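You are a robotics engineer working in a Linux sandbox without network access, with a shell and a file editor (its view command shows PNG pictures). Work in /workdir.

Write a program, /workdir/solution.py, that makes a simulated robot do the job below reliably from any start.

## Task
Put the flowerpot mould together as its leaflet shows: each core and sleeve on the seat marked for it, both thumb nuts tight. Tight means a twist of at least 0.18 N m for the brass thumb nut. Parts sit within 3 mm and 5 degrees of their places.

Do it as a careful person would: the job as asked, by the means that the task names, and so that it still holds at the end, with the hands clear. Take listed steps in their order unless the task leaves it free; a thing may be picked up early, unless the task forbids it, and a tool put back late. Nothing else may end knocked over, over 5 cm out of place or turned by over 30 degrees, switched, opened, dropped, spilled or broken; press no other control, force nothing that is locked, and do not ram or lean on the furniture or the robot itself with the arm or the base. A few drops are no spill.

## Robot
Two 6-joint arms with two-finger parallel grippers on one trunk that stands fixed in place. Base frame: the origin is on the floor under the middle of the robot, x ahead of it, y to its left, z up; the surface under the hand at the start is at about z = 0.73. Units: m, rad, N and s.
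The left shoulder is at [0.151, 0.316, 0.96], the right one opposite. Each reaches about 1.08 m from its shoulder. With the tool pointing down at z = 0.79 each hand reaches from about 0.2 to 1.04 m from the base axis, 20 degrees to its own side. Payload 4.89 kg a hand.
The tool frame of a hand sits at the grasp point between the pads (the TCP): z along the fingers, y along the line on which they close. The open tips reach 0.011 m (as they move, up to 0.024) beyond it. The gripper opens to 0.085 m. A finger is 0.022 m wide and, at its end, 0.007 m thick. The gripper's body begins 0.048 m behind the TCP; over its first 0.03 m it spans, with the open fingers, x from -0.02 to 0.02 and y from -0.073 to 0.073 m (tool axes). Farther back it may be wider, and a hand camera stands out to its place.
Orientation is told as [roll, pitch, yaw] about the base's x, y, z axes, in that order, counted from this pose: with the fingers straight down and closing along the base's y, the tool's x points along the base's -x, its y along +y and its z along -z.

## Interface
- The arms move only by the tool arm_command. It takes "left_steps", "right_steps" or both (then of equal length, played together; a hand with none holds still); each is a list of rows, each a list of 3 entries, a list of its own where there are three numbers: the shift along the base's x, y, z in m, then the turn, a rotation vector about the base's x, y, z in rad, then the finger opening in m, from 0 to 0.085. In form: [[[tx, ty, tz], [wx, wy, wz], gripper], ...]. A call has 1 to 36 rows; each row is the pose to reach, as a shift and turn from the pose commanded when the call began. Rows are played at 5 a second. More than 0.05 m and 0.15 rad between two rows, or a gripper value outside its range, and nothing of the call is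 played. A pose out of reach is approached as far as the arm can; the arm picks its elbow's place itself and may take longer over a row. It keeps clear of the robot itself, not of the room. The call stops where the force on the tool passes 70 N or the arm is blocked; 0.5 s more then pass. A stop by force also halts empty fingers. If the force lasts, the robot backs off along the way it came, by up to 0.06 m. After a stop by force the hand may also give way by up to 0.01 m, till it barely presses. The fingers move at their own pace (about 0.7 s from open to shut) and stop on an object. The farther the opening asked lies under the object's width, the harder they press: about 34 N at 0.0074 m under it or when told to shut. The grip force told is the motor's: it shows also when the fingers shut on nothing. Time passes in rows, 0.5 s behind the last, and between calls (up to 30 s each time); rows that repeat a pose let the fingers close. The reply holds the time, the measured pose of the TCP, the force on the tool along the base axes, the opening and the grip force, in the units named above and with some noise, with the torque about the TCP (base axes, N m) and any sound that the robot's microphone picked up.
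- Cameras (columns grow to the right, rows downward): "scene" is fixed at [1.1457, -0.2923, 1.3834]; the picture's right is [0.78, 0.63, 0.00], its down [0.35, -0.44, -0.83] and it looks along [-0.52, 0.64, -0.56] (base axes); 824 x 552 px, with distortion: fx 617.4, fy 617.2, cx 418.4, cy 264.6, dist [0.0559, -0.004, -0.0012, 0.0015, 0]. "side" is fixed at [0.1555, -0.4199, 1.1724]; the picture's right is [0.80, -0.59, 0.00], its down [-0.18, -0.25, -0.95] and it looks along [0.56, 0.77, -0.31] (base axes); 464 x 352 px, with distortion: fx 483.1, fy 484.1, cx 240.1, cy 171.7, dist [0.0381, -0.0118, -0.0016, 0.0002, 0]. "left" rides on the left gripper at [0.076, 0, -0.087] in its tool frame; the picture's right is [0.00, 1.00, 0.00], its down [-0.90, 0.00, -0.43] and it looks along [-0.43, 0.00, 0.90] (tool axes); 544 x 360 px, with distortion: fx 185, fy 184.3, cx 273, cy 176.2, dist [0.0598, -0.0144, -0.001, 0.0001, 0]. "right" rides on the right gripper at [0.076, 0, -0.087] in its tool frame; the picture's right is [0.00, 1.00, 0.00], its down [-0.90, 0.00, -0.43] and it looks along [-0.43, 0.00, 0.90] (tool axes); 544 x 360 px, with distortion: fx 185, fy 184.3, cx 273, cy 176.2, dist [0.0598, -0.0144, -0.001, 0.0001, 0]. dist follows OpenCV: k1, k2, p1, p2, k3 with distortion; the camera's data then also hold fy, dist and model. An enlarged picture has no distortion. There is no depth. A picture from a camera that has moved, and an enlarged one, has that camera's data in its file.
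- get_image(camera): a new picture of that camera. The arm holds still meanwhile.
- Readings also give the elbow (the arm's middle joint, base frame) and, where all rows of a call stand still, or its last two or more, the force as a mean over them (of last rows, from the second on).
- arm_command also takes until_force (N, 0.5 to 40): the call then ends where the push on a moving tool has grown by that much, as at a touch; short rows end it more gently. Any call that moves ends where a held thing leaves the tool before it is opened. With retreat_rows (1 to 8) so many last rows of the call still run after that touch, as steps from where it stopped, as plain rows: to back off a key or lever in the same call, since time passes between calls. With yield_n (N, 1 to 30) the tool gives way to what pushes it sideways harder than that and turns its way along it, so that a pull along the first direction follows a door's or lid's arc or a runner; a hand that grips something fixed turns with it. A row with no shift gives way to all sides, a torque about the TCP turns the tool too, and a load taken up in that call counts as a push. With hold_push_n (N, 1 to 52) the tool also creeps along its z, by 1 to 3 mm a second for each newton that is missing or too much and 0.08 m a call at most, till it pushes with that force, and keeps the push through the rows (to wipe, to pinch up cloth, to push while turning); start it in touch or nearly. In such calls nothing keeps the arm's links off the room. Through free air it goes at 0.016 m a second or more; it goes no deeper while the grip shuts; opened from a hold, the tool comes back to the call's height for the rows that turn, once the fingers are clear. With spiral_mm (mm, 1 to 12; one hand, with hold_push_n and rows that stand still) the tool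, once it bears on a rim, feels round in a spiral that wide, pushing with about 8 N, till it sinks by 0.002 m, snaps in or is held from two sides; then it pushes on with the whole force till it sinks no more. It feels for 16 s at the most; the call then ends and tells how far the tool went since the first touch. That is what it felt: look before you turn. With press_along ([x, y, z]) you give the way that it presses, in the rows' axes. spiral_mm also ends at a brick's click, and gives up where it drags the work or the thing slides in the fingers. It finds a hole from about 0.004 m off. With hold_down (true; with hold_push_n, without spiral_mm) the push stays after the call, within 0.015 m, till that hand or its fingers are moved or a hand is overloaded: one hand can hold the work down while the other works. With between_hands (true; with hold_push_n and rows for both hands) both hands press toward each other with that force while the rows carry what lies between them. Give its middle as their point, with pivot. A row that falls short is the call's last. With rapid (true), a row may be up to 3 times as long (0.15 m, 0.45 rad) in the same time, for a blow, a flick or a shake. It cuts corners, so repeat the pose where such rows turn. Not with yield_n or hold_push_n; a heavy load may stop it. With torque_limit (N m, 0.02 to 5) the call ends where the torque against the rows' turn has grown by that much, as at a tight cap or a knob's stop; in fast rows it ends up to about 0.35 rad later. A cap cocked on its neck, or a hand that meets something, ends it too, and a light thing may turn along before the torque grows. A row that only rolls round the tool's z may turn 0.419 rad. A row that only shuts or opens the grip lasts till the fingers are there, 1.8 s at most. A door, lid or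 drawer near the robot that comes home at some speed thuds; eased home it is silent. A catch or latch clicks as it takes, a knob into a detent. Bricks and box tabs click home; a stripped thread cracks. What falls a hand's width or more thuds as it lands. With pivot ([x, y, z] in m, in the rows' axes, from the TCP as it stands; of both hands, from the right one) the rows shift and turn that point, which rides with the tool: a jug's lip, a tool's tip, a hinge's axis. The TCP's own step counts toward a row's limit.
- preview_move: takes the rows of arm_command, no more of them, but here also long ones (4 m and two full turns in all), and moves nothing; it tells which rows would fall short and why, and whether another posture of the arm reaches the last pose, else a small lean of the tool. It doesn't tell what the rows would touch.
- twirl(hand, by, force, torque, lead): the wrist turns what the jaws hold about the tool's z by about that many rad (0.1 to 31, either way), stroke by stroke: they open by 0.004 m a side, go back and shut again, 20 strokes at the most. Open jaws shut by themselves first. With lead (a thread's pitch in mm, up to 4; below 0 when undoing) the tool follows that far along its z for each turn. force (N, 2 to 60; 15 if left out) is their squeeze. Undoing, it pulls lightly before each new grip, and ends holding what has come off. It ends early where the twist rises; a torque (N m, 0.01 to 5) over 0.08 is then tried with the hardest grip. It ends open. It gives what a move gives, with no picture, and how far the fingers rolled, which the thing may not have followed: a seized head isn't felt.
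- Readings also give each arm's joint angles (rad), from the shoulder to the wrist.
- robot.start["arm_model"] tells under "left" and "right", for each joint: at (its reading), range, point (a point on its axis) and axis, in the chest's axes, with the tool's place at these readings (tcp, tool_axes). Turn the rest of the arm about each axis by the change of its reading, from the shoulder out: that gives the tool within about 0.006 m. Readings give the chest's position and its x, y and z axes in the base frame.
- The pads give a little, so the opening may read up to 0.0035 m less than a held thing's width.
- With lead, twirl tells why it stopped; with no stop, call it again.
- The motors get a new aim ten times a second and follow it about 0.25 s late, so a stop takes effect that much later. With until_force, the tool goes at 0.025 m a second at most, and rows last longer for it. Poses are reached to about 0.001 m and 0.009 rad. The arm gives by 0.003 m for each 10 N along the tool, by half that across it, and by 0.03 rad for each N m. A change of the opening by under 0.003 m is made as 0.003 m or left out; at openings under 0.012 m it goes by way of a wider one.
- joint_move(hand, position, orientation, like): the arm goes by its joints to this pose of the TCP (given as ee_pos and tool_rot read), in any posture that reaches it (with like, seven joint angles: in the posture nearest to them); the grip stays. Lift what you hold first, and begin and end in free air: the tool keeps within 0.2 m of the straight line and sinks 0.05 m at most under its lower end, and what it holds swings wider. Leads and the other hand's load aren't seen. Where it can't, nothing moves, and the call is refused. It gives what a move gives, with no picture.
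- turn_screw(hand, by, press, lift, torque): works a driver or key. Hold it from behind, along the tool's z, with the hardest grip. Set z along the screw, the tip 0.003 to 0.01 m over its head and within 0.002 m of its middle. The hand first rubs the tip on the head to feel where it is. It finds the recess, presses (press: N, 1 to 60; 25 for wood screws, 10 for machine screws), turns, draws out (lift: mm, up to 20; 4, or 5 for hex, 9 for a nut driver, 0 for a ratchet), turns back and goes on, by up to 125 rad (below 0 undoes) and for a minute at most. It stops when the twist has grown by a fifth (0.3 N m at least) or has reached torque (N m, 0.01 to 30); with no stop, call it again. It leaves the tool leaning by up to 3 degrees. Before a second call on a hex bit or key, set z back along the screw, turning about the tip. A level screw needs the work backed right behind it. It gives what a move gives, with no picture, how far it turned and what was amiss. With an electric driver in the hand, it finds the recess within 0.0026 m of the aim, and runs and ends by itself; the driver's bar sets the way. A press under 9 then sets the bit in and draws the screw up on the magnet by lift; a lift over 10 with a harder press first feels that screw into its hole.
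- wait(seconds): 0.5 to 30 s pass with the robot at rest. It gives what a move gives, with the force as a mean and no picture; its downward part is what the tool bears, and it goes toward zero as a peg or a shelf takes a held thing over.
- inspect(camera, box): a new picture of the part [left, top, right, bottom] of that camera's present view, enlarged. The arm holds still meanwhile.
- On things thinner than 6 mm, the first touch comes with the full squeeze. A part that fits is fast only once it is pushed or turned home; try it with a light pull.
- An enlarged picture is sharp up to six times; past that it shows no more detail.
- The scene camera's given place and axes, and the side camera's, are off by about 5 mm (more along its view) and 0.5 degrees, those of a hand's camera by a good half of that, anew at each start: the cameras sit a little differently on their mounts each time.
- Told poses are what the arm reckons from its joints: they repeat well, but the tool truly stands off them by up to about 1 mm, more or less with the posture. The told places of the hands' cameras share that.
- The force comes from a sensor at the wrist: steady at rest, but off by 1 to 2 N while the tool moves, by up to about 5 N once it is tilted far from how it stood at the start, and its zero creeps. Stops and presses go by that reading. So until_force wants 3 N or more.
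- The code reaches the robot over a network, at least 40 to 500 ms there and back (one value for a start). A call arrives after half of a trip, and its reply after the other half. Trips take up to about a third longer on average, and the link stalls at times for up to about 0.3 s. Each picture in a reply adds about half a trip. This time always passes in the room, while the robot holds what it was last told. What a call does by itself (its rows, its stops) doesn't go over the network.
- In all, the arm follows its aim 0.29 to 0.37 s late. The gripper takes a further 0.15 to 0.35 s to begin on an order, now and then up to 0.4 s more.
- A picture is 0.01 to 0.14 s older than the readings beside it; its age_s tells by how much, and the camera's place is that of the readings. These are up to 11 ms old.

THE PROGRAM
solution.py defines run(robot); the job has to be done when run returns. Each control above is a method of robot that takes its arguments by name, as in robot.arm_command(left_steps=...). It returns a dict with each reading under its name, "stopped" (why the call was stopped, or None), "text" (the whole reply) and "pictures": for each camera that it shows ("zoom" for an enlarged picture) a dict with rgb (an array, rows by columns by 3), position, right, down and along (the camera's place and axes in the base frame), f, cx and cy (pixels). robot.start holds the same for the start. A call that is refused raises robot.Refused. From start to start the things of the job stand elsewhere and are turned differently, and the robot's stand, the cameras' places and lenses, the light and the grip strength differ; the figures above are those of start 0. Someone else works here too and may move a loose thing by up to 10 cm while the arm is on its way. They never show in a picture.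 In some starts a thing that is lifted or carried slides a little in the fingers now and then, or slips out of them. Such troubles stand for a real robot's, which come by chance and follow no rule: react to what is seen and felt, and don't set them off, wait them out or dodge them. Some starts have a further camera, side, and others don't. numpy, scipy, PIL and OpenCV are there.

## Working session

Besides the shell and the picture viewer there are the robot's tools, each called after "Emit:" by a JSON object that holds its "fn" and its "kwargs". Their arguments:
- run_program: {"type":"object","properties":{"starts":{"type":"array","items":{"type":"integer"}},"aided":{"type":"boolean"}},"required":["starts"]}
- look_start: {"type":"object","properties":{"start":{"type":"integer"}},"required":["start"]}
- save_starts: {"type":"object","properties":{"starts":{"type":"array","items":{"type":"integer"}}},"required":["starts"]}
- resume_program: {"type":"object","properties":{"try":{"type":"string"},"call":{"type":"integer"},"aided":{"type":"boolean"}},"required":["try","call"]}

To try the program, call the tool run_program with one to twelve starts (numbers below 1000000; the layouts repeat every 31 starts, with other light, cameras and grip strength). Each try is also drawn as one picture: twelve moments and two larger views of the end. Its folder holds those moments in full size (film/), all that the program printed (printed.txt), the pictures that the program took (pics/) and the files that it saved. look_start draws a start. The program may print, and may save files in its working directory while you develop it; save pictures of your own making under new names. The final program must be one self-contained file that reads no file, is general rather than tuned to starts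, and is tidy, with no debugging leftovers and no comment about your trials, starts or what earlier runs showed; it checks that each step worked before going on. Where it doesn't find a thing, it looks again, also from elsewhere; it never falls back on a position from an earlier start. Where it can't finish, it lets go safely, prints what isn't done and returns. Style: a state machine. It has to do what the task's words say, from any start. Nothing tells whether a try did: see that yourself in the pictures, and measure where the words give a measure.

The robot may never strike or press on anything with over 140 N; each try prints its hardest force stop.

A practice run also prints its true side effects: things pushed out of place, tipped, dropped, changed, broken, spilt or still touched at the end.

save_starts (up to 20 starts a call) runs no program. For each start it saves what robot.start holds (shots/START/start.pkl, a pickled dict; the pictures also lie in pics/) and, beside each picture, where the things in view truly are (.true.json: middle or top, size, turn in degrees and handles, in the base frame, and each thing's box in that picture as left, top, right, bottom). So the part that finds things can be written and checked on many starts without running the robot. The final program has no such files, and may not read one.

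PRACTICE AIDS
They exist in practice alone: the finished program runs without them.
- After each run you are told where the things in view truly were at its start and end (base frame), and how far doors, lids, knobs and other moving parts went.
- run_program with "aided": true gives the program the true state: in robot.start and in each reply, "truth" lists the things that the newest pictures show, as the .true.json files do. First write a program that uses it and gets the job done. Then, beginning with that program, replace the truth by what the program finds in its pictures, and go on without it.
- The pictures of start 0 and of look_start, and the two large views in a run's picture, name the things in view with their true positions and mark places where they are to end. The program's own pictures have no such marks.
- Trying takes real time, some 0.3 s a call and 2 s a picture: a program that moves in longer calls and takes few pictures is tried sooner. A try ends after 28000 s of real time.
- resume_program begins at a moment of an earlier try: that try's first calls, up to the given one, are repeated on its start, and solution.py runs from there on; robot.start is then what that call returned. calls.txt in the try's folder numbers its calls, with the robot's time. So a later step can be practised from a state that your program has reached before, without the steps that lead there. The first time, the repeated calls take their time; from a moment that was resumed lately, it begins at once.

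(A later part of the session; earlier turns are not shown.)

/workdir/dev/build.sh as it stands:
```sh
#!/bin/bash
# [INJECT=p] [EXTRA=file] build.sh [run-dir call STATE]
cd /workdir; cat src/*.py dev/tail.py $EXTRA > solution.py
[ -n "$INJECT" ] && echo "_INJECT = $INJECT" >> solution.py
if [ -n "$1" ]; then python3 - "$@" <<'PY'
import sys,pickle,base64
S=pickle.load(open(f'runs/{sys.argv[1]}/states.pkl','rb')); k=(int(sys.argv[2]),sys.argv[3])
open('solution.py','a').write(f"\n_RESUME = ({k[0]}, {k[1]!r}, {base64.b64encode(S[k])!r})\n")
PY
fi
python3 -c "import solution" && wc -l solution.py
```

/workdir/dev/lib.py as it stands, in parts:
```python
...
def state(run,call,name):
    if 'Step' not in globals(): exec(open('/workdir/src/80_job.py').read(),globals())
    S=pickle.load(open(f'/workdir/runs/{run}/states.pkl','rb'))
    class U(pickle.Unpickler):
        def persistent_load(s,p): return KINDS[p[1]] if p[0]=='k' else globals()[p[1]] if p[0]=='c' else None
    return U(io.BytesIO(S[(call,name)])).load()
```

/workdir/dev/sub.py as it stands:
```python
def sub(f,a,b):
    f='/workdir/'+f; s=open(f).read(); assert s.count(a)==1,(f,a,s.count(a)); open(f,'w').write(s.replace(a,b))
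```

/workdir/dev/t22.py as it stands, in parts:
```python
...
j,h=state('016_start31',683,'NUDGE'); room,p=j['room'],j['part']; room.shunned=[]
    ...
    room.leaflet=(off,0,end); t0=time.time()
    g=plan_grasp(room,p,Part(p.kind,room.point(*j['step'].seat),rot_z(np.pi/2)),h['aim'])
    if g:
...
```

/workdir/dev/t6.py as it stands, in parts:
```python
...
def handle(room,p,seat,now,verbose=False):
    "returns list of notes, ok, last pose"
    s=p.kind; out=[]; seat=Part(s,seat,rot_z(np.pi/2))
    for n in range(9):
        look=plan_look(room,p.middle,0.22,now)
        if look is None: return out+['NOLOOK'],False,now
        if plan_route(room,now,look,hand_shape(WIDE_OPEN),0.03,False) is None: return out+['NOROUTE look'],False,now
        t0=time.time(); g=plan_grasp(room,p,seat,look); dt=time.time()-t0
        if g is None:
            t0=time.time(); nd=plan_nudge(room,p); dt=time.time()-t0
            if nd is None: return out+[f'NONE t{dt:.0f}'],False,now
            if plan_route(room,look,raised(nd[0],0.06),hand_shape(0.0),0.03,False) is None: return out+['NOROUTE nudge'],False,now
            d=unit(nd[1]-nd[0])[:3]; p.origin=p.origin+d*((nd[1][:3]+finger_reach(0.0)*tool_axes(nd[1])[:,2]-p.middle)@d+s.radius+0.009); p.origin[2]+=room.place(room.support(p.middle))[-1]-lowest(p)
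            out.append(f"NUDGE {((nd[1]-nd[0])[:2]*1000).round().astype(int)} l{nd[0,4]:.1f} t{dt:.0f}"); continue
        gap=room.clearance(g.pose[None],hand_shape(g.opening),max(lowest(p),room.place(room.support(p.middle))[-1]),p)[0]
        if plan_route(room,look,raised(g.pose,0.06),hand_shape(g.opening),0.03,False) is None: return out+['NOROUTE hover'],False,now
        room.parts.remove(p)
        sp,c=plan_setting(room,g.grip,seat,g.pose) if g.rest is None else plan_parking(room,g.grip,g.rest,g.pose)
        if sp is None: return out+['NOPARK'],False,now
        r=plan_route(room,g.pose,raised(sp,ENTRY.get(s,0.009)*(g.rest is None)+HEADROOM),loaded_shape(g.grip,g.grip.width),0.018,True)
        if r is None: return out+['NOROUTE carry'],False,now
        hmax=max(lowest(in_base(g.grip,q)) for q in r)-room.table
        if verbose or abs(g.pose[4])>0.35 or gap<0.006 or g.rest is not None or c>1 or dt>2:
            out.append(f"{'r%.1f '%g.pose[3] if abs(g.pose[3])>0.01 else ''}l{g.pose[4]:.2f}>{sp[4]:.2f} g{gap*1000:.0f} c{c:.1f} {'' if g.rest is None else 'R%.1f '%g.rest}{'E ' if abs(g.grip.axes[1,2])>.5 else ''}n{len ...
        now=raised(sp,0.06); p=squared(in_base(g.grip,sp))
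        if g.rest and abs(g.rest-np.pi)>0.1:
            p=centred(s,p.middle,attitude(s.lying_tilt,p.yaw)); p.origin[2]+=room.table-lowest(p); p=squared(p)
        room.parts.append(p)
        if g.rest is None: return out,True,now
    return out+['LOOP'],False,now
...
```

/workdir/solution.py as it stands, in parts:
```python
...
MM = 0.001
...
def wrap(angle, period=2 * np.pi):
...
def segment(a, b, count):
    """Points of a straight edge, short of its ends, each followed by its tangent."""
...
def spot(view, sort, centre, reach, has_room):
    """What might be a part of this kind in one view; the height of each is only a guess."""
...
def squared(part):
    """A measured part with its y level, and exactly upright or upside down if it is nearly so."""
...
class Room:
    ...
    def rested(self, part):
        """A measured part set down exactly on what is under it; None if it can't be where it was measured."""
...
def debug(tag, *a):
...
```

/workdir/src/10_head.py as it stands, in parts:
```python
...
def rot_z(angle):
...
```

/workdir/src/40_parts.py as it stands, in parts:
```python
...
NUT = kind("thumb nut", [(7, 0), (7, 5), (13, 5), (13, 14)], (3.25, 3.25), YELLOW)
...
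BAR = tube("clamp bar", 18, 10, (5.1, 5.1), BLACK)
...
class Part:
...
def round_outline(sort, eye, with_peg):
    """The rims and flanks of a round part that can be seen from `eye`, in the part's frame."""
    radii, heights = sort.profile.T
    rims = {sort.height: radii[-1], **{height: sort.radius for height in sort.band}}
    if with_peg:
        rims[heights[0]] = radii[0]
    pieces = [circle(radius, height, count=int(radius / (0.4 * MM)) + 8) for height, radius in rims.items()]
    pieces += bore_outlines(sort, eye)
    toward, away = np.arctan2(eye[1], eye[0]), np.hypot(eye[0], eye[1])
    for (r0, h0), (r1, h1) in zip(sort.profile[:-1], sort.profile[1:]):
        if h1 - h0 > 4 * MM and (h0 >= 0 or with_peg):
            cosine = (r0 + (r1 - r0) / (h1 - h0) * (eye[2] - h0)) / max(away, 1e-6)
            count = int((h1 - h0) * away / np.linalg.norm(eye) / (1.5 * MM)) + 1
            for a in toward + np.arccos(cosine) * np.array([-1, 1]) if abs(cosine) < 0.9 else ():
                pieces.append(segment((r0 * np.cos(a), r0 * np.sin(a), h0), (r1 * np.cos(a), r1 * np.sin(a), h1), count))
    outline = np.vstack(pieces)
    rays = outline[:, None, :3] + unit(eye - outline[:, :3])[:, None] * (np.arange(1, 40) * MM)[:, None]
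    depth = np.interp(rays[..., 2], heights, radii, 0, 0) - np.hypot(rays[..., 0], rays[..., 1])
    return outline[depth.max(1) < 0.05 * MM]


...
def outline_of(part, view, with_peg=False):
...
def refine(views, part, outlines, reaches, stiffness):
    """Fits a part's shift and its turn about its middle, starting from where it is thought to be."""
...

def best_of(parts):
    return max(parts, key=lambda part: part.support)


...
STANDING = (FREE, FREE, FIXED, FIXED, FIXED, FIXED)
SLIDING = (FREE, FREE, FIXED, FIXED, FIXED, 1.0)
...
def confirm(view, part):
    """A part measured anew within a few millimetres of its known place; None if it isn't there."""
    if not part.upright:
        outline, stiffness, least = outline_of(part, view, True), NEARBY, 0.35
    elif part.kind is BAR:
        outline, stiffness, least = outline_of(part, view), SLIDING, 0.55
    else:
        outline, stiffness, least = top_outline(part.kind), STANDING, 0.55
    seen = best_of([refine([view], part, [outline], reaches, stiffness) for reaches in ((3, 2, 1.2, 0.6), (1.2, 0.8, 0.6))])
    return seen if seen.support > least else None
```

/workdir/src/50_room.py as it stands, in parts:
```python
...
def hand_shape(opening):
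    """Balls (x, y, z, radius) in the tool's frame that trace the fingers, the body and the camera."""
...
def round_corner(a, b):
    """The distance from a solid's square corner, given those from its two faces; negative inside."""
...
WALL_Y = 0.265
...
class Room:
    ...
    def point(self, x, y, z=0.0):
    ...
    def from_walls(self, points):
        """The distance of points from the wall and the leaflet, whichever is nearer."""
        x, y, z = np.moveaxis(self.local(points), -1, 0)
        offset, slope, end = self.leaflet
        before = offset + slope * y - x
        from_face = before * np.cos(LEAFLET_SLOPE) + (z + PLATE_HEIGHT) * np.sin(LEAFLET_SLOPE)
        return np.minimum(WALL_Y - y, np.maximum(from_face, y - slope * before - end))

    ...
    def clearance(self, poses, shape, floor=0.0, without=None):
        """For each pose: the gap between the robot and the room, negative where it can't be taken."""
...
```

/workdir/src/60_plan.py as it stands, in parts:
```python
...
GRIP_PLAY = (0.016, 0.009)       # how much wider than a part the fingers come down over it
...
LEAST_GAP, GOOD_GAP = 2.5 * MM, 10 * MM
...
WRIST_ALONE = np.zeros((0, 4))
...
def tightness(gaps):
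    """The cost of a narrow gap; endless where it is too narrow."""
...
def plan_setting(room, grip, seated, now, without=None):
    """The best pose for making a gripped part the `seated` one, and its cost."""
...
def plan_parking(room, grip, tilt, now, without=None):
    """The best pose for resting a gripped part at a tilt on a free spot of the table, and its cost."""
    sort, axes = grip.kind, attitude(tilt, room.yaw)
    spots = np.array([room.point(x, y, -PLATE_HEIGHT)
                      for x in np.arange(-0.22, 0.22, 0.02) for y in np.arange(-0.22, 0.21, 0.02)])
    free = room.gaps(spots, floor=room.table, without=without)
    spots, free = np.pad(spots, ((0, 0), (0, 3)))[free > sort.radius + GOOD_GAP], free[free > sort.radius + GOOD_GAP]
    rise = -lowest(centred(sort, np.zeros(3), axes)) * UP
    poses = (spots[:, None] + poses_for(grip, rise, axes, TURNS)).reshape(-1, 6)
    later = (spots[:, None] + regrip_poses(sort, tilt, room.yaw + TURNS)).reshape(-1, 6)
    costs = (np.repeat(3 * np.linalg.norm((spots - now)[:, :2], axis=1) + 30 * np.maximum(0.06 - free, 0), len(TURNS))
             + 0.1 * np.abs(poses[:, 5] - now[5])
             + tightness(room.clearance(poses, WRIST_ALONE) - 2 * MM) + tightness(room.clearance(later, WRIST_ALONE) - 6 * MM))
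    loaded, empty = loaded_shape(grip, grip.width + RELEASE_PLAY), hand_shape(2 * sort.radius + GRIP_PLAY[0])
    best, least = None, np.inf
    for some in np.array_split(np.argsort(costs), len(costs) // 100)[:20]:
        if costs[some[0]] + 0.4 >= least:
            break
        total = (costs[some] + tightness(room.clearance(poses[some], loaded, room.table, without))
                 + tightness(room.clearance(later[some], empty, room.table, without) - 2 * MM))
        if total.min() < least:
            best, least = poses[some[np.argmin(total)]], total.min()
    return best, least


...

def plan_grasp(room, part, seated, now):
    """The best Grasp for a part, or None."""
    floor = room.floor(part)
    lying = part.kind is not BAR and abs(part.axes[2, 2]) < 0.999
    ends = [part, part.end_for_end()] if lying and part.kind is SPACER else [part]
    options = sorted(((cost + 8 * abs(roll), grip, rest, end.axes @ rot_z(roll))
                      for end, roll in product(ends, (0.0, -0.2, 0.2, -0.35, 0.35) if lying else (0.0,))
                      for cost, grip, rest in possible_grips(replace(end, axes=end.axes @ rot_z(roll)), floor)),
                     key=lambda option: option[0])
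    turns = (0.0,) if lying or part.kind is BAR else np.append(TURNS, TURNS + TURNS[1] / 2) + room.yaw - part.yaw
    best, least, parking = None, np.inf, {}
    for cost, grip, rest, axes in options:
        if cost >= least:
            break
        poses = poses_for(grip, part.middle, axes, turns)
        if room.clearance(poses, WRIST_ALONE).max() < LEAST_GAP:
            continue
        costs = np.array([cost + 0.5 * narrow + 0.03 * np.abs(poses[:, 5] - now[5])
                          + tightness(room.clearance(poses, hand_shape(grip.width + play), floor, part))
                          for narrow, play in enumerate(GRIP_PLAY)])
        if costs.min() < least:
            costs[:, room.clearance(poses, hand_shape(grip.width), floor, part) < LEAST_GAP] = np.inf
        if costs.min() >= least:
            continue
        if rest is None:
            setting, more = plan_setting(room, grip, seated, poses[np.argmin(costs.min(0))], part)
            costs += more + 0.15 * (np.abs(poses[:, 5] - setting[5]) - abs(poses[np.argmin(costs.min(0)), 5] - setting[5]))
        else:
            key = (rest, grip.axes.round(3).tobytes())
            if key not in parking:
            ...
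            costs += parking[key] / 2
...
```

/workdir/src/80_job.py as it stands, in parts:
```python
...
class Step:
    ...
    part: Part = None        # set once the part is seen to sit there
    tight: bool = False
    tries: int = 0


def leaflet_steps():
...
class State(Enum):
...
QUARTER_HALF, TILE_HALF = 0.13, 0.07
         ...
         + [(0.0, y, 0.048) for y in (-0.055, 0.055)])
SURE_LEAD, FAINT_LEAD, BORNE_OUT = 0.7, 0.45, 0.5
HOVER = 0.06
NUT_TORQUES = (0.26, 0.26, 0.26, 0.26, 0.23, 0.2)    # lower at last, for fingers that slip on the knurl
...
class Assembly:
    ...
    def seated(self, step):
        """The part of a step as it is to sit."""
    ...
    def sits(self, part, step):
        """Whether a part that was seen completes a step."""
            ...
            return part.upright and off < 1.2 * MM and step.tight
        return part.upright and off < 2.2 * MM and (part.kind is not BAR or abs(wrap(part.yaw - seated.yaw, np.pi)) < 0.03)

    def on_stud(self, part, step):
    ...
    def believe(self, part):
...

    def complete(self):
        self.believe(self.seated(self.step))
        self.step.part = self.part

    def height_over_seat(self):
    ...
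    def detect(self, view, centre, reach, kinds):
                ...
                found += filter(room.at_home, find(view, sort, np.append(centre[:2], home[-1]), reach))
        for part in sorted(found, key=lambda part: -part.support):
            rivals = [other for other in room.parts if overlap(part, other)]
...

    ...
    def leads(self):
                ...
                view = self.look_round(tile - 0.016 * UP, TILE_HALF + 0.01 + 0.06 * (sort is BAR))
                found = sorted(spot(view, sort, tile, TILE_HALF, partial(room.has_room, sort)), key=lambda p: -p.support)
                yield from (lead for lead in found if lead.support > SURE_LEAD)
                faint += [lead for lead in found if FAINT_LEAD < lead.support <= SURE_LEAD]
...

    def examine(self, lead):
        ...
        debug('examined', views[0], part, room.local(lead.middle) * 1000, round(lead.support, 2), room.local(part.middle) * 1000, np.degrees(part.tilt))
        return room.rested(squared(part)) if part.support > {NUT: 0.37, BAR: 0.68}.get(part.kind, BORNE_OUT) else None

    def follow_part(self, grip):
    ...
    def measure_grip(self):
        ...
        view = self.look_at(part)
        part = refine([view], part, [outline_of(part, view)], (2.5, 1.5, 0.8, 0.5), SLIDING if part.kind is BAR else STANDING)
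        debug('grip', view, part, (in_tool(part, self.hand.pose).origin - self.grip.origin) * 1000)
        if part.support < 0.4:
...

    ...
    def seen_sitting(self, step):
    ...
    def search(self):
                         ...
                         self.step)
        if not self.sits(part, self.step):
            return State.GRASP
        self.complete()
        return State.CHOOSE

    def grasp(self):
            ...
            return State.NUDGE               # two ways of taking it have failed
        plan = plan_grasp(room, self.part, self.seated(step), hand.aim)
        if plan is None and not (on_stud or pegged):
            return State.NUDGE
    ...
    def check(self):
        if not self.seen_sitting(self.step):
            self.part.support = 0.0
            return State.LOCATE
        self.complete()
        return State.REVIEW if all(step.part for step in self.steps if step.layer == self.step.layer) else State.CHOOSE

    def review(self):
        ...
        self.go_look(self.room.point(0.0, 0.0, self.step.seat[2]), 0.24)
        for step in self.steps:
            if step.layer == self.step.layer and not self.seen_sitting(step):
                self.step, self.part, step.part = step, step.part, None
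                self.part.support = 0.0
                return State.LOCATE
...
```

```bash
cd /workdir/dev; python3 - <<'E'
from sub import sub
sub('src/50_room.py','np.minimum(WALL_Y - y, np.maximum(from_face, y - slope * before - end))','np.minimum(WALL_Y - y, round_corner(from_face, y - slope * before - end))')
sub('src/60_plan.py','''def plan_grasp(room, part, seated, now):
    """The best Grasp for a part, or None."""''','''def plan_grasp(room, part, seated, now, slack=0.0):
    """The best Grasp for a part, or None; `slack` lets the hand, which feels a touch, come closer to things."""''')
sub('src/60_plan.py','''        if room.clearance(poses, WRIST_ALONE).max() < LEAST_GAP:
            continue
        costs = np.array([cost + 0.5 * narrow + 0.03 * np.abs(poses[:, 5] - now[5])
                          + tightness(room.clearance(poses, hand_shape(grip.width + play), floor, part))
                          for narrow, play in enumerate(GRIP_PLAY)])
        if costs.min() < least:
            costs[:, room.clearance(poses, hand_shape(grip.width), floor, part) < LEAST_GAP] = np.inf
''','''        poses = poses[room.clearance(poses, WRIST_ALONE) >= LEAST_GAP]
        if not len(poses):
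            continue
        costs = np.array([cost + 0.5 * narrow + 0.03 * np.abs(poses[:, 5] - now[5])
                          + tightness(room.clearance(poses, hand_shape(grip.width + play), floor, part) + slack)
                          for narrow, play in enumerate(GRIP_PLAY)])
        if costs.min() < least:
            costs[:, room.clearance(poses, hand_shape(grip.width), floor, part) + slack < LEAST_GAP] = np.inf
''')
sub('src/80_job.py','''        plan = plan_grasp(room, self.part, self.seated(step), hand.aim)
''','''        planner = partial(plan_grasp, room, self.part, self.seated(step), hand.aim)
        plan = planner() or planner(slack=LEAST_GAP)
''')
sub('dev/t22.py',"g=plan_grasp(room,p,Part(p.kind,room.point(*j['step'].seat),rot_z(np.pi/2)),h['aim'])","P=partial(plan_grasp,room,p,Part(p.kind,room.point(*j['step'].seat),rot_z(np.pi/2)),h['aim']); g=P() or P(slack=LEAST_GAP)")
sub('dev/t6.py',"g=plan_grasp(room,p,seat,look);","g=plan_grasp(room,p,seat,look) or plan_grasp(room,p,seat,look,LEAST_GAP);")
E
python3 t22.py
```

```text
[258.039 235.745 -14.   ] [0.699 0.306 0.743] 0.0011428514733522047
0.264 0.186 [ 0.949  0.532  0.758  0.     0.924 -2.224] 0.035 0.0 [2.2] [[277. 184.  11.]] wrist [98.  5.  6.] 2
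0.264 0.19 [ 0.948  0.53   0.756  0.     0.924 -2.224] 0.035 0.0 [0.1] [[276. 188.   6.]] wrist [95.  3.  7.] 3
0.264 0.194 [ 0.949  0.532  0.758  0.     0.924 -2.224] 0.035 0.0 [0.1] [[277. 189.   8.]] wrist [98.  5.  6.] 3
0.264 0.198 None (array([ 0.924,  0.532,  0.756,  0.   ,  0.9  , -2.093]), array([ 0.948,  0.526,  0.756,  0.   ,  0.9  , -2.093]))
0.264 0.202 None (array([ 0.924,  0.532,  0.756,  0.   ,  0.9  , -2.093]), array([ 0.948,  0.526,  0.756,  0.   ,  0.9  , -2.093]))
0.268 0.186 [ 0.949  0.532  0.758  0.     0.924 -2.224] 0.035 0.0 [4.3] [[237. 261.  13.]] wrist [98.  5.  6.] 1
0.268 0.19 [ 0.949  0.532  0.758  0.     0.924 -2.224] 0.035 0.0 [3.5] [[277. 189.   8.]] wrist [98.  5.  6.] 1
0.268 0.194 [ 0.95   0.533  0.76   0.     0.924 -2.224] 0.035 0.0 [2.8] [[239. 262.  16.]] wrist [100.   7.   4.] 1
0.268 0.198 [ 0.949  0.532  0.758  0.     0.924 -2.224] 0.035 0.0 [1.5] [[278. 195.   5.]] wrist [98.  5.  6.] 2
0.268 0.202 [ 0.95   0.533  0.76   0.     0.924 -2.224] 0.035 0.0 [0.1] [[279. 202.   4.]] wrist [100.   7.   4.] 2
0.272 0.186 [ 0.951  0.532  0.755  0.     0.84  -2.093] 0.035 0.0 [2.7] [[284. 188.   9.]] wrist [127.  36.   8.] 1
0.272 0.19 [ 0.951  0.532  0.759  0.     0.84  -2.093] 0.035 0.0 [4.] [[284. 188.  13.]] wrist [131.  39.   8.] 1
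0.272 0.194 [ 0.949  0.532  0.758  0.     0.924 -2.224] 0.035 0.0 [4.3] [[237. 261.  13.]] wrist [98.  5.  6.] 1
0.272 0.198 [ 0.949  0.532  0.758  0.     0.924 -2.224] 0.035 0.0 [3.9] [[278. 201.   2.]] wrist [98.  5.  6.] 1
0.272 0.202 [ 0.949  0.532  0.758  0.     0.924 -2.224] 0.035 0.0 [2.8] [[278. 201.   2.]] wrist [98.  5.  6.] 1
```

```bash
cd /workdir/dev; python3 - <<'E'
from sub import sub
J='src/80_job.py'
sub(J,'''    tight: bool = False
    tries: int = 0
''','''    tight: bool = False
    reviewed: bool = False
    tries: int = 0
''')
sub(J,'''    def complete(self):
        self.believe(self.seated(self.step))
        self.step.part = self.part
''','''    def layer(self):
        return [step for step in self.steps if step.layer == self.step.layer]

    def complete(self):
        """Books the step as done and gives the next state."""
        self.believe(self.seated(self.step))
        self.step.part = self.part
        return State.REVIEW if all(step.part for step in self.layer()) else State.CHOOSE
''')
sub(J,'''        if not self.sits(part, self.step):
            return State.GRASP
        self.complete()
        return State.CHOOSE
''','''        return self.complete() if self.sits(part, self.step) else State.GRASP
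''')
sub(J,'''        if not self.seen_sitting(self.step):
            self.part.support = 0.0
            return State.LOCATE
        self.complete()
        return State.REVIEW if all(step.part for step in self.steps if step.layer == self.step.layer) else State.CHOOSE
''','''        if self.seen_sitting(self.step):
            return self.complete()
        self.part.support = 0.0
        return State.LOCATE
''')
sub(J,'''        for step in self.steps:
            if step.layer == self.step.layer and not self.seen_sitting(step):
                self.step, self.part, step.part = step, step.part, None
''','''        for step in [step for step in self.layer() if not step.reviewed]:
            step.reviewed = True
            if not self.seen_sitting(step):
                self.step, self.part, step.part = step, step.part, None
''')
sub(J,'''        return part.upright and off < 2.2 * MM and (part.kind is not BAR or abs(wrap(part.yaw - seated.yaw, np.pi)) < 0.03)
''','''        aligned = part.kind is not BAR or abs(wrap(part.yaw - seated.yaw, np.pi)) < 0.03
        return part.upright and off < 2.2 * MM and aligned
''')
sub(J,'''                found = sorted(spot(view, sort, tile, TILE_HALF, partial(room.has_room, sort)), key=lambda p: -p.support)
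''','''                found = best_first(spot(view, sort, tile, TILE_HALF, partial(room.has_room, sort)))
''')
sub(J,'''        for part in sorted(found, key=lambda part: -part.support):''','''        for part in best_first(found):''')
sub('src/40_parts.py','''def best_of(parts):
    return max(parts, key=lambda part: part.support)
''','''def best_first(parts):
    return sorted(parts, key=lambda part: -part.support)


def best_of(parts):
    return best_first(parts)[0]
''')
sub(J,'''        part = refine([view], part, [outline_of(part, view)], (2.5, 1.5, 0.8, 0.5), SLIDING if part.kind is BAR else STANDING)
''','''        stiffness = SLIDING if part.kind is BAR else STANDING
        part = refine([view], part, [outline_of(part, view)], (2.5, 1.5, 0.8, 0.5), stiffness)
''')
sub(J,'''        return room.rested(squared(part)) if part.support > {NUT: 0.37, BAR: 0.68}.get(part.kind, BORNE_OUT) else None
''','''        return room.rested(squared(part)) if part.support > BORNE_OUT.get(part.kind, 0.5) else None
''')
sub(J,'''SURE_LEAD, FAINT_LEAD, BORNE_OUT = 0.7, 0.45, 0.5
''','''SURE_LEAD, FAINT_LEAD = 0.7, 0.45
BORNE_OUT = {NUT: 0.37, BAR: 0.68}           # the support that proves a lead, where it is not one half
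''')
sub('src/40_parts.py','''                pieces.append(segment((r0 * np.cos(a), r0 * np.sin(a), h0), (r1 * np.cos(a), r1 * np.sin(a), h1), count))
''','''                pieces.append(segment(rot_z(a) @ (r0, 0.0, h0), rot_z(a) @ (r1, 0.0, h1), count))
''')
sub('src/40_parts.py','''    seen = best_of([refine([view], part, [outline], reaches, stiffness) for reaches in ((3, 2, 1.2, 0.6), (1.2, 0.8, 0.6))])
''','''    seen = best_of([refine([view], part, [outline], reaches, stiffness)
                    for reaches in ((3, 2, 1.2, 0.6), (1.2, 0.8, 0.6))])
''')
sub('src/60_plan.py','''             + 0.1 * np.abs(poses[:, 5] - now[5])
             + tightness(room.clearance(poses, WRIST_ALONE) - 2 * MM) + tightness(room.clearance(later, WRIST_ALONE) - 6 * MM))
''','''             + 0.1 * np.abs(poses[:, 5] - now[5]) + tightness(room.clearance(poses, WRIST_ALONE) - 2 * MM)
             + tightness(room.clearance(later, WRIST_ALONE) - 6 * MM))
''')
sub('src/60_plan.py','''            setting, more = plan_setting(room, grip, seated, poses[np.argmin(costs.min(0))], part)
            costs += more + 0.15 * (np.abs(poses[:, 5] - setting[5]) - abs(poses[np.argmin(costs.min(0)), 5] - setting[5]))
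''','''            likely = poses[np.argmin(costs.min(0))]
            setting, more = plan_setting(room, grip, seated, likely, part)
            costs += more + 0.15 * (np.abs(poses[:, 5] - setting[5]) - abs(likely[5] - setting[5]))
''')
E
cat > final.sh <<'E'
#!/bin/bash
# the final program: the sources without their debug lines
cd /workdir; cat src/*.py | grep -v '^\s*debug(' > solution.py
python3 -c "import solution" && wc -l solution.py && awk 'length>120{print FILENAME": "FNR": "length}' solution.py; grep -n debug solution.py
E
chmod +x final.sh; ./final.sh; cd ..; INJECT=0.15 dev/build.sh; cat dev/odd.sh
```

```text
1853 solution.py
1982 solution.py
#!/bin/bash
# odd.sh run : the unusual lines of a log
grep -E '\*\*|stopped|examined|nudge|held\?|aside|> (SEARCH|NUDGE|RETREAT)|Traceback' /workdir/runs/$1/log.txt | grep -v 'not done' | cut -c1-${2:-170}
```

Emit:
{"fn": "run_program", "kwargs": {"starts": [62,81,87,89,65,82], "aided": true}}

```text
start 62: the program ran to its end; ended at 1757 s after 766 calls; force stops 0; side effects: none; picture: runs/017_start62/film.png
truly, at the start (base frame, m): small brass core middle [0.733, 0.45, 0.748], turned -90.0 degrees; yellow mould sleeve middle [0.915, 0.234, 0.747], turned 130.0 degrees; white pouring cup middle [0.678, 0.155, 0.745], turned -90.0 degrees; medium brass core middle [0.788, 0.45, 0.749], turned -90.0 degrees; red mould sleeve middle [0.569, 0.302, 0.747], turned -121.0 degrees; white pouring cup middle [0.733, 0.155, 0.745], turned -90.0 degrees; large brass core middle [0.678, 0.45, 0.751], turned -90.0 degrees; blue mould sleeve middle [0.847, 0.093, 0.747], turned -160.0 degrees; white pouring cup middle [0.788, 0.155, 0.745], turned -90.0 degrees; black clamp bar middle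 [0.857, 0.395, 0.735], turned -78.0 degrees; steel spacer middle [0.643, 0.07, 0.747], turned -71.0 degrees; steel spacer middle [0.518, 0.304, 0.747], turned -160.0 degrees; brass thumb nut middle [0.592, 0.388, 0.737], turned -166.0 degrees; brass thumb nut middle [0.955, 0.541, 0.737], turned 67.0 degrees
truly, at the end (base frame, m): small brass core middle [0.698, 0.348, 0.749], turned 153.0 degrees; yellow mould sleeve middle [0.698, 0.348, 0.761], turned 92.0 degrees; white pouring cup middle [0.698, 0.348, 0.791], turned -90.0 degrees; medium brass core middle [0.698, 0.305, 0.75], turned -98.0 degrees; red mould sleeve middle [0.698, 0.304, 0.761], turned 180.0 degrees; white pouring cup middle [0.698, 0.305, 0.791], turned -113.0 degrees; large brass core middle [0.698, 0.262, 0.752], turned -8.0 degrees; blue mould sleeve middle [0.698, 0.262, 0.761], turned -138.0 degrees; white pouring cup middle [0.698, 0.262, 0.791], turned -90.0 degrees; black clamp bar middle [0.698, 0.305, 0.783], turned -90.0 degrees; steel spacer middle [0.698, 0.383, 0.761], turned -67.0 degrees; steel spacer middle [0.698, 0.227, 0.761], turned -159.0 degrees; brass thumb nut middle [0.698, 0.383, 0.795], turned -128.0 degrees; brass thumb nut middle [0.698, 0.227, 0.795], turned 116.0 degrees; green door panel middle [0.685, -0.015, 0.789], turned -90.0 degrees; glazed wall pane middle [0.725, -0.015, 0.789], turned -90.0 degrees
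left: 0

start 81: the program ran to its end; ended at 1101 s after 483 calls; force stops 0; side effects: none; picture: runs/017_start81/film.png
truly, at the start (base frame, m): small brass core middle [0.533, 0.5, 0.748], turned -90.0 degrees; yellow mould sleeve middle [0.394, 0.352, 0.747], turned 48.0 degrees; white pouring cup middle [0.478, 0.205, 0.745], turned -90.0 degrees; medium brass core middle [0.588, 0.5, 0.749], turned -90.0 degrees; red mould sleeve middle [0.718, 0.139, 0.747], turned 127.0 degrees; white pouring cup middle [0.533, 0.205, 0.745], turned -90.0 degrees; large brass core middle [0.478, 0.5, 0.751], turned -90.0 degrees; blue mould sleeve middle [0.644, 0.443, 0.747], turned 110.0 degrees; white pouring cup middle [0.588, 0.205, 0.745], turned -90.0 degrees; black clamp bar middle [0.323, 0.504, 0.735], turned -82.0 degrees; steel spacer middle [0.333, 0.268, 0.747], turned -102.0 degrees; steel spacer middle [0.536, 0.362, 0.747], turned -141.0 degrees; brass thumb nut middle [0.601, 0.345, 0.737], turned -83.0 degrees; brass thumb nut middle [0.636, 0.246, 0.737], turned 15.0 degrees; glazed wall pane middle [0.561, 0.035, 0.789], turned -90.0 degrees; glazed wall pane middle [0.525, 0.035, 0.789], turned -90.0 degrees
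truly, at the end (base frame, m): small brass core middle [0.498, 0.398, 0.749], turned -82.0 degrees; yellow mould sleeve middle [0.498, 0.398, 0.761], turned 49.0 degrees; white pouring cup middle [0.498, 0.398, 0.791], turned -90.0 degrees; medium brass core middle [0.498, 0.355, 0.75], turned -98.0 degrees; red mould sleeve middle [0.498, 0.355, 0.761], turned -175.0 degrees; white pouring cup middle [0.498, 0.354, 0.791], turned -90.0 degrees; large brass core middle [0.498, 0.312, 0.752], turned -54.0 degrees; blue mould sleeve middle [0.498, 0.312, 0.761], turned 110.0 degrees; white pouring cup middle [0.498, 0.311, 0.791], turned -89.0 degrees; black clamp bar middle [0.498, 0.355, 0.783], turned -90.0 degrees; steel spacer middle [0.498, 0.433, 0.761], turned -112.0 degrees; steel spacer middle [0.498, 0.277, 0.761], turned 129.0 degrees; brass thumb nut middle [0.498, 0.433, 0.795], turned -37.0 degrees; brass thumb nut middle [0.498, 0.277, 0.795], turned 74.0 degrees; mould leaflet middle [0.867, 0.363, 0.863], turned -94.0 degrees; brick plinth middle [0.545, -0.13, 0.74], turned -90.0 degrees
left: 0

start 87: the program ran to its end; ended at 1160 s after 490 calls; force stops 0; side effects: none; picture: runs/017_start87/film.png
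truly, at the start (base frame, m): small brass core middle [0.683, 0.55, 0.748], turned -90.0 degrees; yellow mould sleeve middle [0.848, 0.385, 0.747], turned -136.0 degrees; white pouring cup middle [0.628, 0.255, 0.745], turned -90.0 degrees; medium brass core middle [0.738, 0.55, 0.749], turned -90.0 degrees; red mould sleeve middle [0.547, 0.398, 0.747], turned -84.0 degrees; white pouring cup middle [0.683, 0.255, 0.745], turned -90.0 degrees; large brass core middle [0.628, 0.55, 0.751], turned -90.0 degrees; blue mould sleeve middle [0.738, 0.422, 0.747], turned -142.0 degrees; white pouring cup middle [0.738, 0.255, 0.745], turned -90.0 degrees; black clamp bar middle [0.722, 0.2, 0.735], turned 9.0 degrees; steel spacer middle [0.764, 0.357, 0.747], turned -178.0 degrees; steel spacer middle [0.57, 0.303, 0.747], turned -111.0 degrees; brass thumb nut middle [0.538, 0.537, 0.737], turned -151.0 degrees; brass thumb nut middle [0.775, 0.601, 0.737], turned -159.0 degrees; green door panel middle [0.635, 0.085, 0.789], turned -90.0 degrees; glazed wall pane middle [0.675, 0.085, 0.789], turned -90.0 degrees
truly, at the end (base frame, m): small brass core middle [0.648, 0.448, 0.749], turned -100.0 degrees; yellow mould sleeve middle [0.648, 0.448, 0.761], turned -135.0 degrees; white pouring cup middle [0.648, 0.448, 0.791], turned -90.0 degrees; medium brass core middle [0.648, 0.405, 0.75], turned -60.0 degrees; red mould sleeve middle [0.648, 0.405, 0.761], turned -15.0 degrees; white pouring cup middle [0.648, 0.405, 0.791], turned -90.0 degrees; large brass core middle [0.648, 0.362, 0.752], turned -54.0 degrees; blue mould sleeve middle [0.649, 0.362, 0.761], turned -142.0 degrees; white pouring cup middle [0.648, 0.362, 0.791], turned -90.0 degrees;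 black clamp bar middle [0.649, 0.405, 0.783], turned 90.0 degrees; steel spacer middle [0.648, 0.483, 0.761], turned -158.0 degrees; steel spacer middle [0.648, 0.327, 0.761], turned -112.0 degrees; brass thumb nut middle [0.648, 0.483, 0.795], turned -103.0 degrees; brass thumb nut middle [0.648, 0.327, 0.795], turned -121.0 degrees; mould leaflet middle [1.004, 0.408, 0.863], turned -87.0 degrees; grooved white post middle [0.817, 0.124, 0.801], turned -90.0 degrees
left: 0

start 89: the program ran to its end; ended at 986 s after 450 calls; force stops 0; side effects: none; picture: runs/017_start89/film.png
truly, at the start (base frame, m): small brass core middle [0.633, 0.45, 0.748], turned -90.0 degrees; yellow mould sleeve middle [0.533, 0.379, 0.747], turned -170.0 degrees; white pouring cup middle [0.578, 0.155, 0.745], turned -90.0 degrees; medium brass core middle [0.688, 0.45, 0.749], turned -90.0 degrees; red mould sleeve middle [0.465, 0.337, 0.747], turned 155.0 degrees; white pouring cup middle [0.633, 0.155, 0.745], turned -90.0 degrees; large brass core middle [0.578, 0.45, 0.751], turned -90.0 degrees; blue mould sleeve middle [0.414, 0.164, 0.747], turned 87.0 degrees; white pouring cup middle [0.688, 0.155, 0.745], turned -90.0 degrees; black clamp bar middle [0.751, 0.299, 0.735], turned -92.0 degrees; steel spacer middle [0.677, 0.388, 0.747], turned 86.0 degrees; steel spacer middle [0.59, 0.413, 0.747], turned -24.0 degrees; brass thumb nut middle [0.449, 0.414, 0.737], turned -50.0 degrees; brass thumb nut middle [0.686, 0.523, 0.737], turned 170.0 degrees; green door panel middle [0.585, -0.015, 0.789], turned -90.0 degrees; glazed wall pane middle [0.625, -0.015, 0.789], turned -90.0 degrees
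truly, at the end (base frame, m): small brass core middle [0.598, 0.348, 0.749], turned -90.0 degrees; yellow mould sleeve middle [0.598, 0.348, 0.761], turned 130.0 degrees; white pouring cup middle [0.598, 0.348, 0.791], turned -90.0 degrees; medium brass core middle [0.598, 0.305, 0.75], turned -102.0 degrees; red mould sleeve middle [0.599, 0.305, 0.761], turned 156.0 degrees; white pouring cup middle [0.598, 0.306, 0.791], turned -90.0 degrees; large brass core middle [0.598, 0.262, 0.752], turned -82.0 degrees; blue mould sleeve middle [0.598, 0.262, 0.761], turned 88.0 degrees; white pouring cup middle [0.598, 0.262, 0.791], turned -90.0 degrees; black clamp bar middle [0.598, 0.305, 0.783], turned -90.0 degrees; steel spacer middle [0.598, 0.383, 0.761], turned 86.0 degrees; steel spacer middle [0.598, 0.227, 0.761], turned -23.0 degrees; brass thumb nut middle [0.598, 0.383, 0.795], turned -7.0 degrees; brass thumb nut middle [0.598, 0.227, 0.795], turned -155.0 degrees; mould leaflet middle [0.904, 0.264, 0.863], turned -94.0 degrees; grooved white post middle [0.767, 0.024, 0.801], turned -90.0 degrees
left: 0

start 65: the program ran to its end; ended at 1052 s after 452 calls; force stops 0; side effects: none; picture: runs/017_start65/film.png
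truly, at the start (base frame, m): small brass core middle [0.633, 0.5, 0.748], turned -90.0 degrees; yellow mould sleeve middle [0.688, 0.356, 0.747], turned 153.0 degrees; white pouring cup middle [0.578, 0.205, 0.745], turned -90.0 degrees; medium brass core middle [0.688, 0.5, 0.749], turned -90.0 degrees; red mould sleeve middle [0.768, 0.494, 0.747], turned -7.0 degrees; white pouring cup middle [0.633, 0.205, 0.745], turned -90.0 degrees; large brass core middle [0.578, 0.5, 0.751], turned -90.0 degrees; blue mould sleeve middle [0.76, 0.168, 0.747], turned -47.0 degrees; white pouring cup middle [0.688, 0.205, 0.745], turned -90.0 degrees; black clamp bar middle [0.445, 0.289, 0.735], turned 28.0 degrees; steel spacer middle [0.7, 0.421, 0.747], turned -75.0 degrees; steel spacer middle [0.637, 0.422, 0.747], turned -170.0 degrees; brass thumb nut middle [0.606, 0.58, 0.737], turned -52.0 degrees; brass thumb nut middle [0.778, 0.576, 0.737], turned -144.0 degrees; green door panel middle [0.585, 0.035, 0.789], turned -90.0 degrees; glazed wall pane middle [0.625, 0.035, 0.789], turned -90.0 degrees
truly, at the end (base frame, m): small brass core middle [0.598, 0.398, 0.749], turned -91.0 degrees; yellow mould sleeve middle [0.599, 0.398, 0.761], turned 153.0 degrees; white pouring cup middle [0.598, 0.398, 0.791], turned -90.0 degrees; medium brass core middle [0.598, 0.355, 0.75], turned -98.0 degrees; red mould sleeve middle [0.599, 0.355, 0.761], turned -8.0 degrees; white pouring cup middle [0.598, 0.355, 0.791], turned -90.0 degrees; large brass core middle [0.598, 0.312, 0.752], turned -121.0 degrees; blue mould sleeve middle [0.599, 0.312, 0.761], turned -50.0 degrees; white pouring cup middle [0.598, 0.312, 0.791], turned -90.0 degrees; black clamp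 bar middle [0.598, 0.355, 0.783], turned 90.0 degrees; steel spacer middle [0.598, 0.433, 0.761], turned -81.0 degrees; steel spacer middle [0.598, 0.277, 0.761], turned 100.0 degrees; brass thumb nut middle [0.598, 0.277, 0.795], turned -20.0 degrees; brass thumb nut middle [0.598, 0.433, 0.795], turned -102.0 degrees; mould leaflet middle [0.965, 0.35, 0.863], turned -88.0 degrees; grooved white post middle [0.767, 0.074, 0.801], turned -90.0 degrees
left: 0

start 82: the program ran to its end; ended at 1144 s after 524 calls; force stops 0; side effects: none; picture: runs/017_start82/film.png
truly, at the start (base frame, m): small brass core middle [0.583, 0.45, 0.748], turned -90.0 degrees; yellow mould sleeve middle [0.675, 0.086, 0.747], turned 68.0 degrees; white pouring cup middle [0.528, 0.155, 0.745], turned -90.0 degrees; medium brass core middle [0.638, 0.45, 0.749], turned -90.0 degrees; red mould sleeve middle [0.325, 0.333, 0.747], turned 125.0 degrees; white pouring cup middle [0.583, 0.155, 0.745], turned -90.0 degrees; large brass core middle [0.528, 0.45, 0.751], turned -90.0 degrees; blue mould sleeve middle [0.455, 0.533, 0.747], turned -122.0 degrees; white pouring cup middle [0.638, 0.155, 0.745], turned -90.0 degrees; black clamp bar middle [0.699, 0.282, 0.735], turned -152.0 degrees; steel spacer middle [0.707, 0.154, 0.747], turned 128.0 degrees; steel spacer middle [0.495, 0.139, 0.747], turned 61.0 degrees; brass thumb nut middle [0.671, 0.395, 0.737], turned -166.0 degrees; brass thumb nut middle [0.45, 0.339, 0.737], turned 156.0 degrees; green door panel middle [0.535, -0.015, 0.789], turned -90.0 degrees; glazed wall pane middle [0.575, -0.015, 0.789], turned -90.0 degrees
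truly, at the end (base frame, m): small brass core middle [0.548, 0.348, 0.749], turned -89.0 degrees; yellow mould sleeve middle [0.547, 0.349, 0.761], turned 60.0 degrees; white pouring cup middle [0.548, 0.348, 0.791], turned -90.0 degrees; medium brass core middle [0.548, 0.305, 0.75], turned -120.0 degrees; red mould sleeve middle [0.548, 0.305, 0.761], turned 126.0 degrees; white pouring cup middle [0.548, 0.304, 0.791], turned -89.0 degrees; large brass core middle [0.548, 0.262, 0.752], turned -82.0 degrees; blue mould sleeve middle [0.548, 0.262, 0.761], turned -123.0 degrees; white pouring cup middle [0.548, 0.261, 0.791], turned -90.0 degrees; black clamp bar middle [0.548, 0.305, 0.783], turned -90.0 degrees; steel spacer middle [0.548, 0.383, 0.761], turned 127.0 degrees; steel spacer middle [0.548, 0.227, 0.761], turned 136.0 degrees; brass thumb nut middle [0.548, 0.227, 0.795], turned -159.0 degrees; brass thumb nut middle [0.548, 0.383, 0.795], turned -87.0 degrees; mould leaflet middle [0.918, 0.261, 0.863], turned -87.0 degrees; grooved white post middle [0.717, 0.024, 0.801], turned -90.0 degrees
left: 0
```

```bash
cd /workdir; for s in 62 81 87 89 65 82; do echo "== $s"; dev/odd.sh 017_start$s 150; grep -h survey runs/017_start$s/log.txt | cut -c1-130 | sed 's/np.float64//g'; done
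```

```text
== 62
74 #54 stopped: stopped in row 15 (left hand): the held thing left the tool
74 #54 ** CARRY: stopped in row 15 (left hand): the held thing left the tool; the commanded pose is now the measured one
76 #55 held? 0 [ -0.1 -43.   28.6]
79 #57 > SEARCH
94 #65 examined s0.75 [ -0.1 -43.   16. ] 0 [  6.3 -21.   12.5] 105.9 | err [-0.4  2.7  1.1] true tilt 106
126 #79 aside [ 0.8 -0.6 -0.5  0.  -1.   1.4] [-179.7  -79.9   16.9]
129 #81 > SEARCH
145 #89 examined s0.81 [-179.2  -80.5    2. ] 0 [-181.5  -88.8   -1.8] 106.4 | err [-1.1  2.6  0.8] true tilt 106
180 #103 aside [ 0.2  0.6  0.6  0.1  1.2 -4.2] [-173.9  -80.    12.4]
183 #105 > SEARCH
199 #113 examined s0.90 [-159.8  -79.4    2. ] 0 [-160.   -78.1    2.9] 0.2379 | err [-0.6  2.3  0.5] true tilt 0
303 #174 ** CARRY: INJECTED drop
305 #175 held? 0 [39.9 78.6 49.5]
308 #177 > SEARCH
320 #185 examined s0.00 [39.9 78.6  2. ] 0 [23.8 84.1 -3.5] 34.78 | err [ 45.8 -29.1   2.1] true tilt 107
448 #250 examined s0.86 [-22.5 115.    2. ] 0.62 [-23.1 115.5  -4.5] 107.1 | err [-1.2  2.2  1.1] true tilt 107
491 #264 aside [-0.5  0.  -0.4 -2.  -2.   1.6] [-182.5  -89.    16.3]
495 #266 > SEARCH
512 #274 examined s0.83 [-180.5  -80.     2. ] 0 [-181.2  -79.9   -5. ] 106.4 | err [-0.8  2.4  0.6] true tilt 107
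546 #288 aside [ 0.5  0.  -0.4  8.4 -0.5 -6.4] [-177.5  -75.7   12.9]
550 #290 > SEARCH
565 #298 examined s0.87 [-159.5  -79.9    2. ] 0 [-161.   -78.6    0.1] 0.3683 | err [-0.6  2.8  0.7] true tilt 0
620 #330 ** GRASP: the yellow sleeve is not where it was
677 #363 stopped: stopped in row 9 (left hand): the held thing left the tool
677 #363 ** CARRY: stopped in row 9 (left hand): the held thing left the tool; the commanded pose is now the measured one
679 #364 held? 0 [-15.6  -0.9  50.4]
682 #366 > SEARCH
698 #374 examined s0.05 [-15.6  -0.9  16. ] 0 [-16.3  -0.5   2.5] 56.9 | err [78.9 19.2  1.1] true tilt 90
740 #394 examined s0.84 [-96.2 -16.9   2. ] 0.75 [-95.9 -17.3   2. ] 89.91 | err [-0.6  2.2  0.6] true tilt 90
1072 #519 stopped: the grip shut on nothing
1075 #522 > SEARCH
1089 #530 examined s0.69 [ 0.7 79.3 66.5] 0 [-0.3 77.9 53.7] 0.4531 | err [-1.3  2.6  1.3] true tilt 0
1205 #558 stopped: stopped in row 12 (left hand): the arm was blocked
1205 #558 ** SET_ASIDE: stopped in row 12 (left hand): the arm was blocked; the commanded pose is now the measured one
1206 #559 held? 0.0253 [198.8 100.3   6.7]
1213 #561 aside [ 0.3  0.6 -8.   6.   2.   7.1] [173.6  49.4  23.8]
1216 #563 > SEARCH
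1232 #571 examined s0.76 [180.4  60.6   2. ] 0 [178.9  61.1  -6.7] 0.4185 | err [-1.   3.3  0.8] true tilt 0
1502 #637 ** CARRY: INJECTED drop
1504 #638 held? 0 [  7.9 -14.6  67.8]
1507 #640 > SEARCH
1523 #648 examined s0.21 [  7.9 -14.6  60. ] 0 [10.2  0.5 59.8] 56.27 | err [  9.4 -39.7  13.4] true tilt 0
1548 #658 examined s0.81 [-0.6 41.2 60. ] 0.91 [-0.7 43.1 55.7] 179.8 | err [-1.6  2.9  9.3] true tilt 0
1578 #672 examined s0.78 [-1.2 42.8 48. ] 1 [-0.6 43.  55.7] 179.6 | err [-1.5  2.8  9.3] true tilt 0
1600 #680 examined s0.70 [-1. 42. 48.] 0.9 [-0.7 43.2 55.5] 179 | err [-1.6  2.9  9.1] true tilt 0
1628 #692 examined s0.74 [101.7   2.1   2. ] 0.89 [101.9   3.5  -5.3] 89.87 | err [-0.9  3.5  1.3] true tilt 90
1658 #706 aside [-0.4  0.1  0.1  4.   3.3 -2.2] [100.3  -5.1  14.6]
1662 #708 > SEARCH
1678 #716 examined s0.76 [99.6  0.1  2. ] 0 [99.4  0.8 -5.2] 90.1 | err [-1.3  2.8  1.4] true tilt 90
1755 #765 > RETREAT
53 #44 survey ((0.26600000000000007), (0.010000000000000286), (0.18600000000000005)) [('clamp b', [1
== 81
220 #149 ** CARRY: INJECTED drop
222 #150 held? 0 [ 0.5  0.1 50.9]
226 #152 > SEARCH
243 #160 examined s0.02 [ 0.5  0.1 38. ] 0 [-11.3   1.7   3.3] 135.8 | err [-105.1   43.7    0.2] true tilt 180
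281 #180 examined s0.83 [ 94.  -43.3   2. ] 0.87 [ 93.7 -42.9   3.1] 179.9 | err [-0.1 -1.  -0.1] true tilt 180
312 #190 aside [ 0.5  0.2  0.6 -1.4 -0.2 -4.5] [ -97.6 -107.9   16.6]
315 #192 > SEARCH
336 #200 examined s0.92 [ -99.5 -119.8    2. ] 0 [ -98.8 -120.4    2.1] 89.86 | err [ 0.4 -0.4 -0.1] true tilt 90
562 #325 ** CARRY: INJECTED drop
564 #326 held? 0 [83.  49.4  5.7]
567 #328 > SEARCH
585 #336 examined s0.80 [83.  49.4  2. ] 0 [92.2 23.8 -7. ] 0.5082 | err [ 0.4 -0.2 -0.2] true tilt 0
794 #377 ** GRASP: the thumb nut is not where it was
1098 #482 > RETREAT
53 #43 survey ((0.2740000000000001), (0.07000000000000034), (0.2300000000000001)) [('blue sl', [146,
== 87
205 #143 stopped: stopped in row 5 (left hand): the held thing left the tool
205 #143 ** CARRY: stopped in row 5 (left hand): the held thing left the tool; the commanded pose is now the measured one
207 #144 held? 0 [-49.4  -3.6  50.4]
211 #146 > SEARCH
228 #154 examined s0.84 [-49.4  -3.6   2. ] 0 [-64.7  -6.    2.9] 0.2109 | err [ 1.3 -0.  -0. ] true tilt 0
323 #211 stopped: stopped in row 5 (left hand): the held thing left the tool
323 #211 ** CARRY: stopped in row 5 (left hand): the held thing left the tool; the commanded pose is now the measured one
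325 #212 held? 0 [60.3 12.5 35.7]
328 #214 > SEARCH
344 #222 examined s0.00 [60.3 12.5  2. ] 0 [ 73.3  11.5 -14.5] 89.19 | err [-20.7  42.3 -17.4] true tilt 0
366 #232 examined s0.81 [ 96.4 -32.7   2. ] 0.97 [ 94.7 -30.9   3.3] 0.3872 | err [ 0.7 -0.1  0.4] true tilt 0
488 #300 aside [ 0.4  0.3 -0.2 -1.  -2.   1.6] [ 226.  -113.9   10.5]
553 #333 stopped: stopped in row 5 (left hand): the held thing left the tool
553 #333 ** CARRY: stopped in row 5 (left hand): the held thing left the tool; the commanded pose is now the measured one
554 #334 held? 0 [-70.3 112.8  46.8]
558 #336 > SEARCH
572 #344 examined s0.75 [-70.3 112.8   2. ] 0 [-89.3 123.1  -7.2] 0.3016 | err [ 0.8  0.  -0. ] true tilt 0
830 #390 aside [ 0. -0. -0. -0. -0. -0.] [160.3  73.7  14.6]
1157 #489 > RETREAT
52 #43 survey ((0.26200000000000007), (-0.059999999999999776), (0.21200000000000008)) [('blue sl', [
== 89
230 #163 ** CARRY: the red sleeve has shifted in the fingers
232 #164 held? 0.0324 [-0.2  1.8 52.6]
236 #166 aside [ 0.1 -1.6 11.9 -2.  -5.   2. ] [-99.9  -0.4  29.4]
239 #168 > SEARCH
255 #176 examined s0.72 [-100.    -1.7    2. ] 0 [-99.2  28.    3.6] 0.1763 | err [1.1 0.8 0.6] true tilt 0
670 #341 aside [-0.3 -0.2  0.3  0.   0.   0. ] [100.1  53.3  14. ]
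984 #449 > RETREAT
52 #44 survey ((0.21400000000000002), (0.07000000000000034), (0.18000000000000005)) [('spacer', [80,
== 65
413 #255 aside [-0.1 -0.2 -0.1 -0.  -0.  -0. ] [179.4  53.2  13.9]
657 #310 aside [ 0.7 -0.2 -0.2  1.   4.  -1.1] [-104.3   94.1   14.2]
936 #387 ** CARRY: the pouring cup has shifted in the fingers
937 #388 held? 0.0179 [-0.7 -0.5 67.3]
945 #390 aside [ 0.1 -0.1 -7.9 -4.  -1.  -0. ] [100.7  -0.2  29.6]
948 #392 > SEARCH
965 #400 examined s0.93 [100.2  -0.    2. ] 0 [101.7  -0.1  -2.3] 0.3801 | err [1.  0.1 0.7] true tilt 0
1048 #451 > RETREAT
56 #43 survey ((0.2720000000000001), (-0.02999999999999975), (0.20800000000000007)) [('thumb n', [18
== 82
146 #103 stopped: stopped in row 4 (left hand): the held thing left the tool
146 #103 ** GRASP: stopped in row 4 (left hand): the held thing left the tool; the commanded pose is now the measured one
148 #104 held? 0 [ 35.2 145.2  25.3]
151 #106 > SEARCH
162 #114 examined s0.74 [ 35.2 145.2  15. ] 0 [ 35.2 145.    3.9] 0.09518 | err [ 0.1  0.5 -0.6] true tilt 0
477 #309 ** CARRY: INJECTED drop
479 #310 held? 0 [-32.4  63.   69.4]
483 #312 > SEARCH
499 #320 examined s0.30 [-32.4  63.   16. ] 0 [-31.3  48.3  35.1] 89.18 | err [39.8  1.6 41.6] true tilt 0
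527 #332 examined s0.73 [-69.9  47.1   2. ] 0.91 [-70.3  46.5  -6.7] 0.2284 | err [ 0.9 -0.3 -0.3] true tilt 0
738 #371 ** CARRY: INJECTED drop
740 #372 held? 0 [61.8  5.6 52.8]
744 #374 > SEARCH
760 #382 examined s0.00 [61.8  5.6  2. ] 0 [55.3  5.5  2.5] 88.39 | err [-26.5 -27.    9. ] true tilt 0
785 #392 examined s0.71 [81.9 32.3  2. ] 0.93 [81.9 32.8 -6.7] 0.1005 | err [ 0.1  0.3 -0.3] true tilt 0
1001 #436 ** CARRY: INJECTED drop
1003 #437 held? 0 [-61.9 -56.3  44.8]
1006 #439 > SEARCH
1023 #447 examined s0.89 [-61.9 -56.3   2. ] 0 [-79.9 -86.4  -2.4] 0.4049 | err [ 0.5 -0.2  0.1] true tilt 0
1141 #523 > RETREAT
54 #44 survey ((0.2740000000000001), (-0.04999999999999977), (0.16600000000000004)) [('thumb n', [12
```

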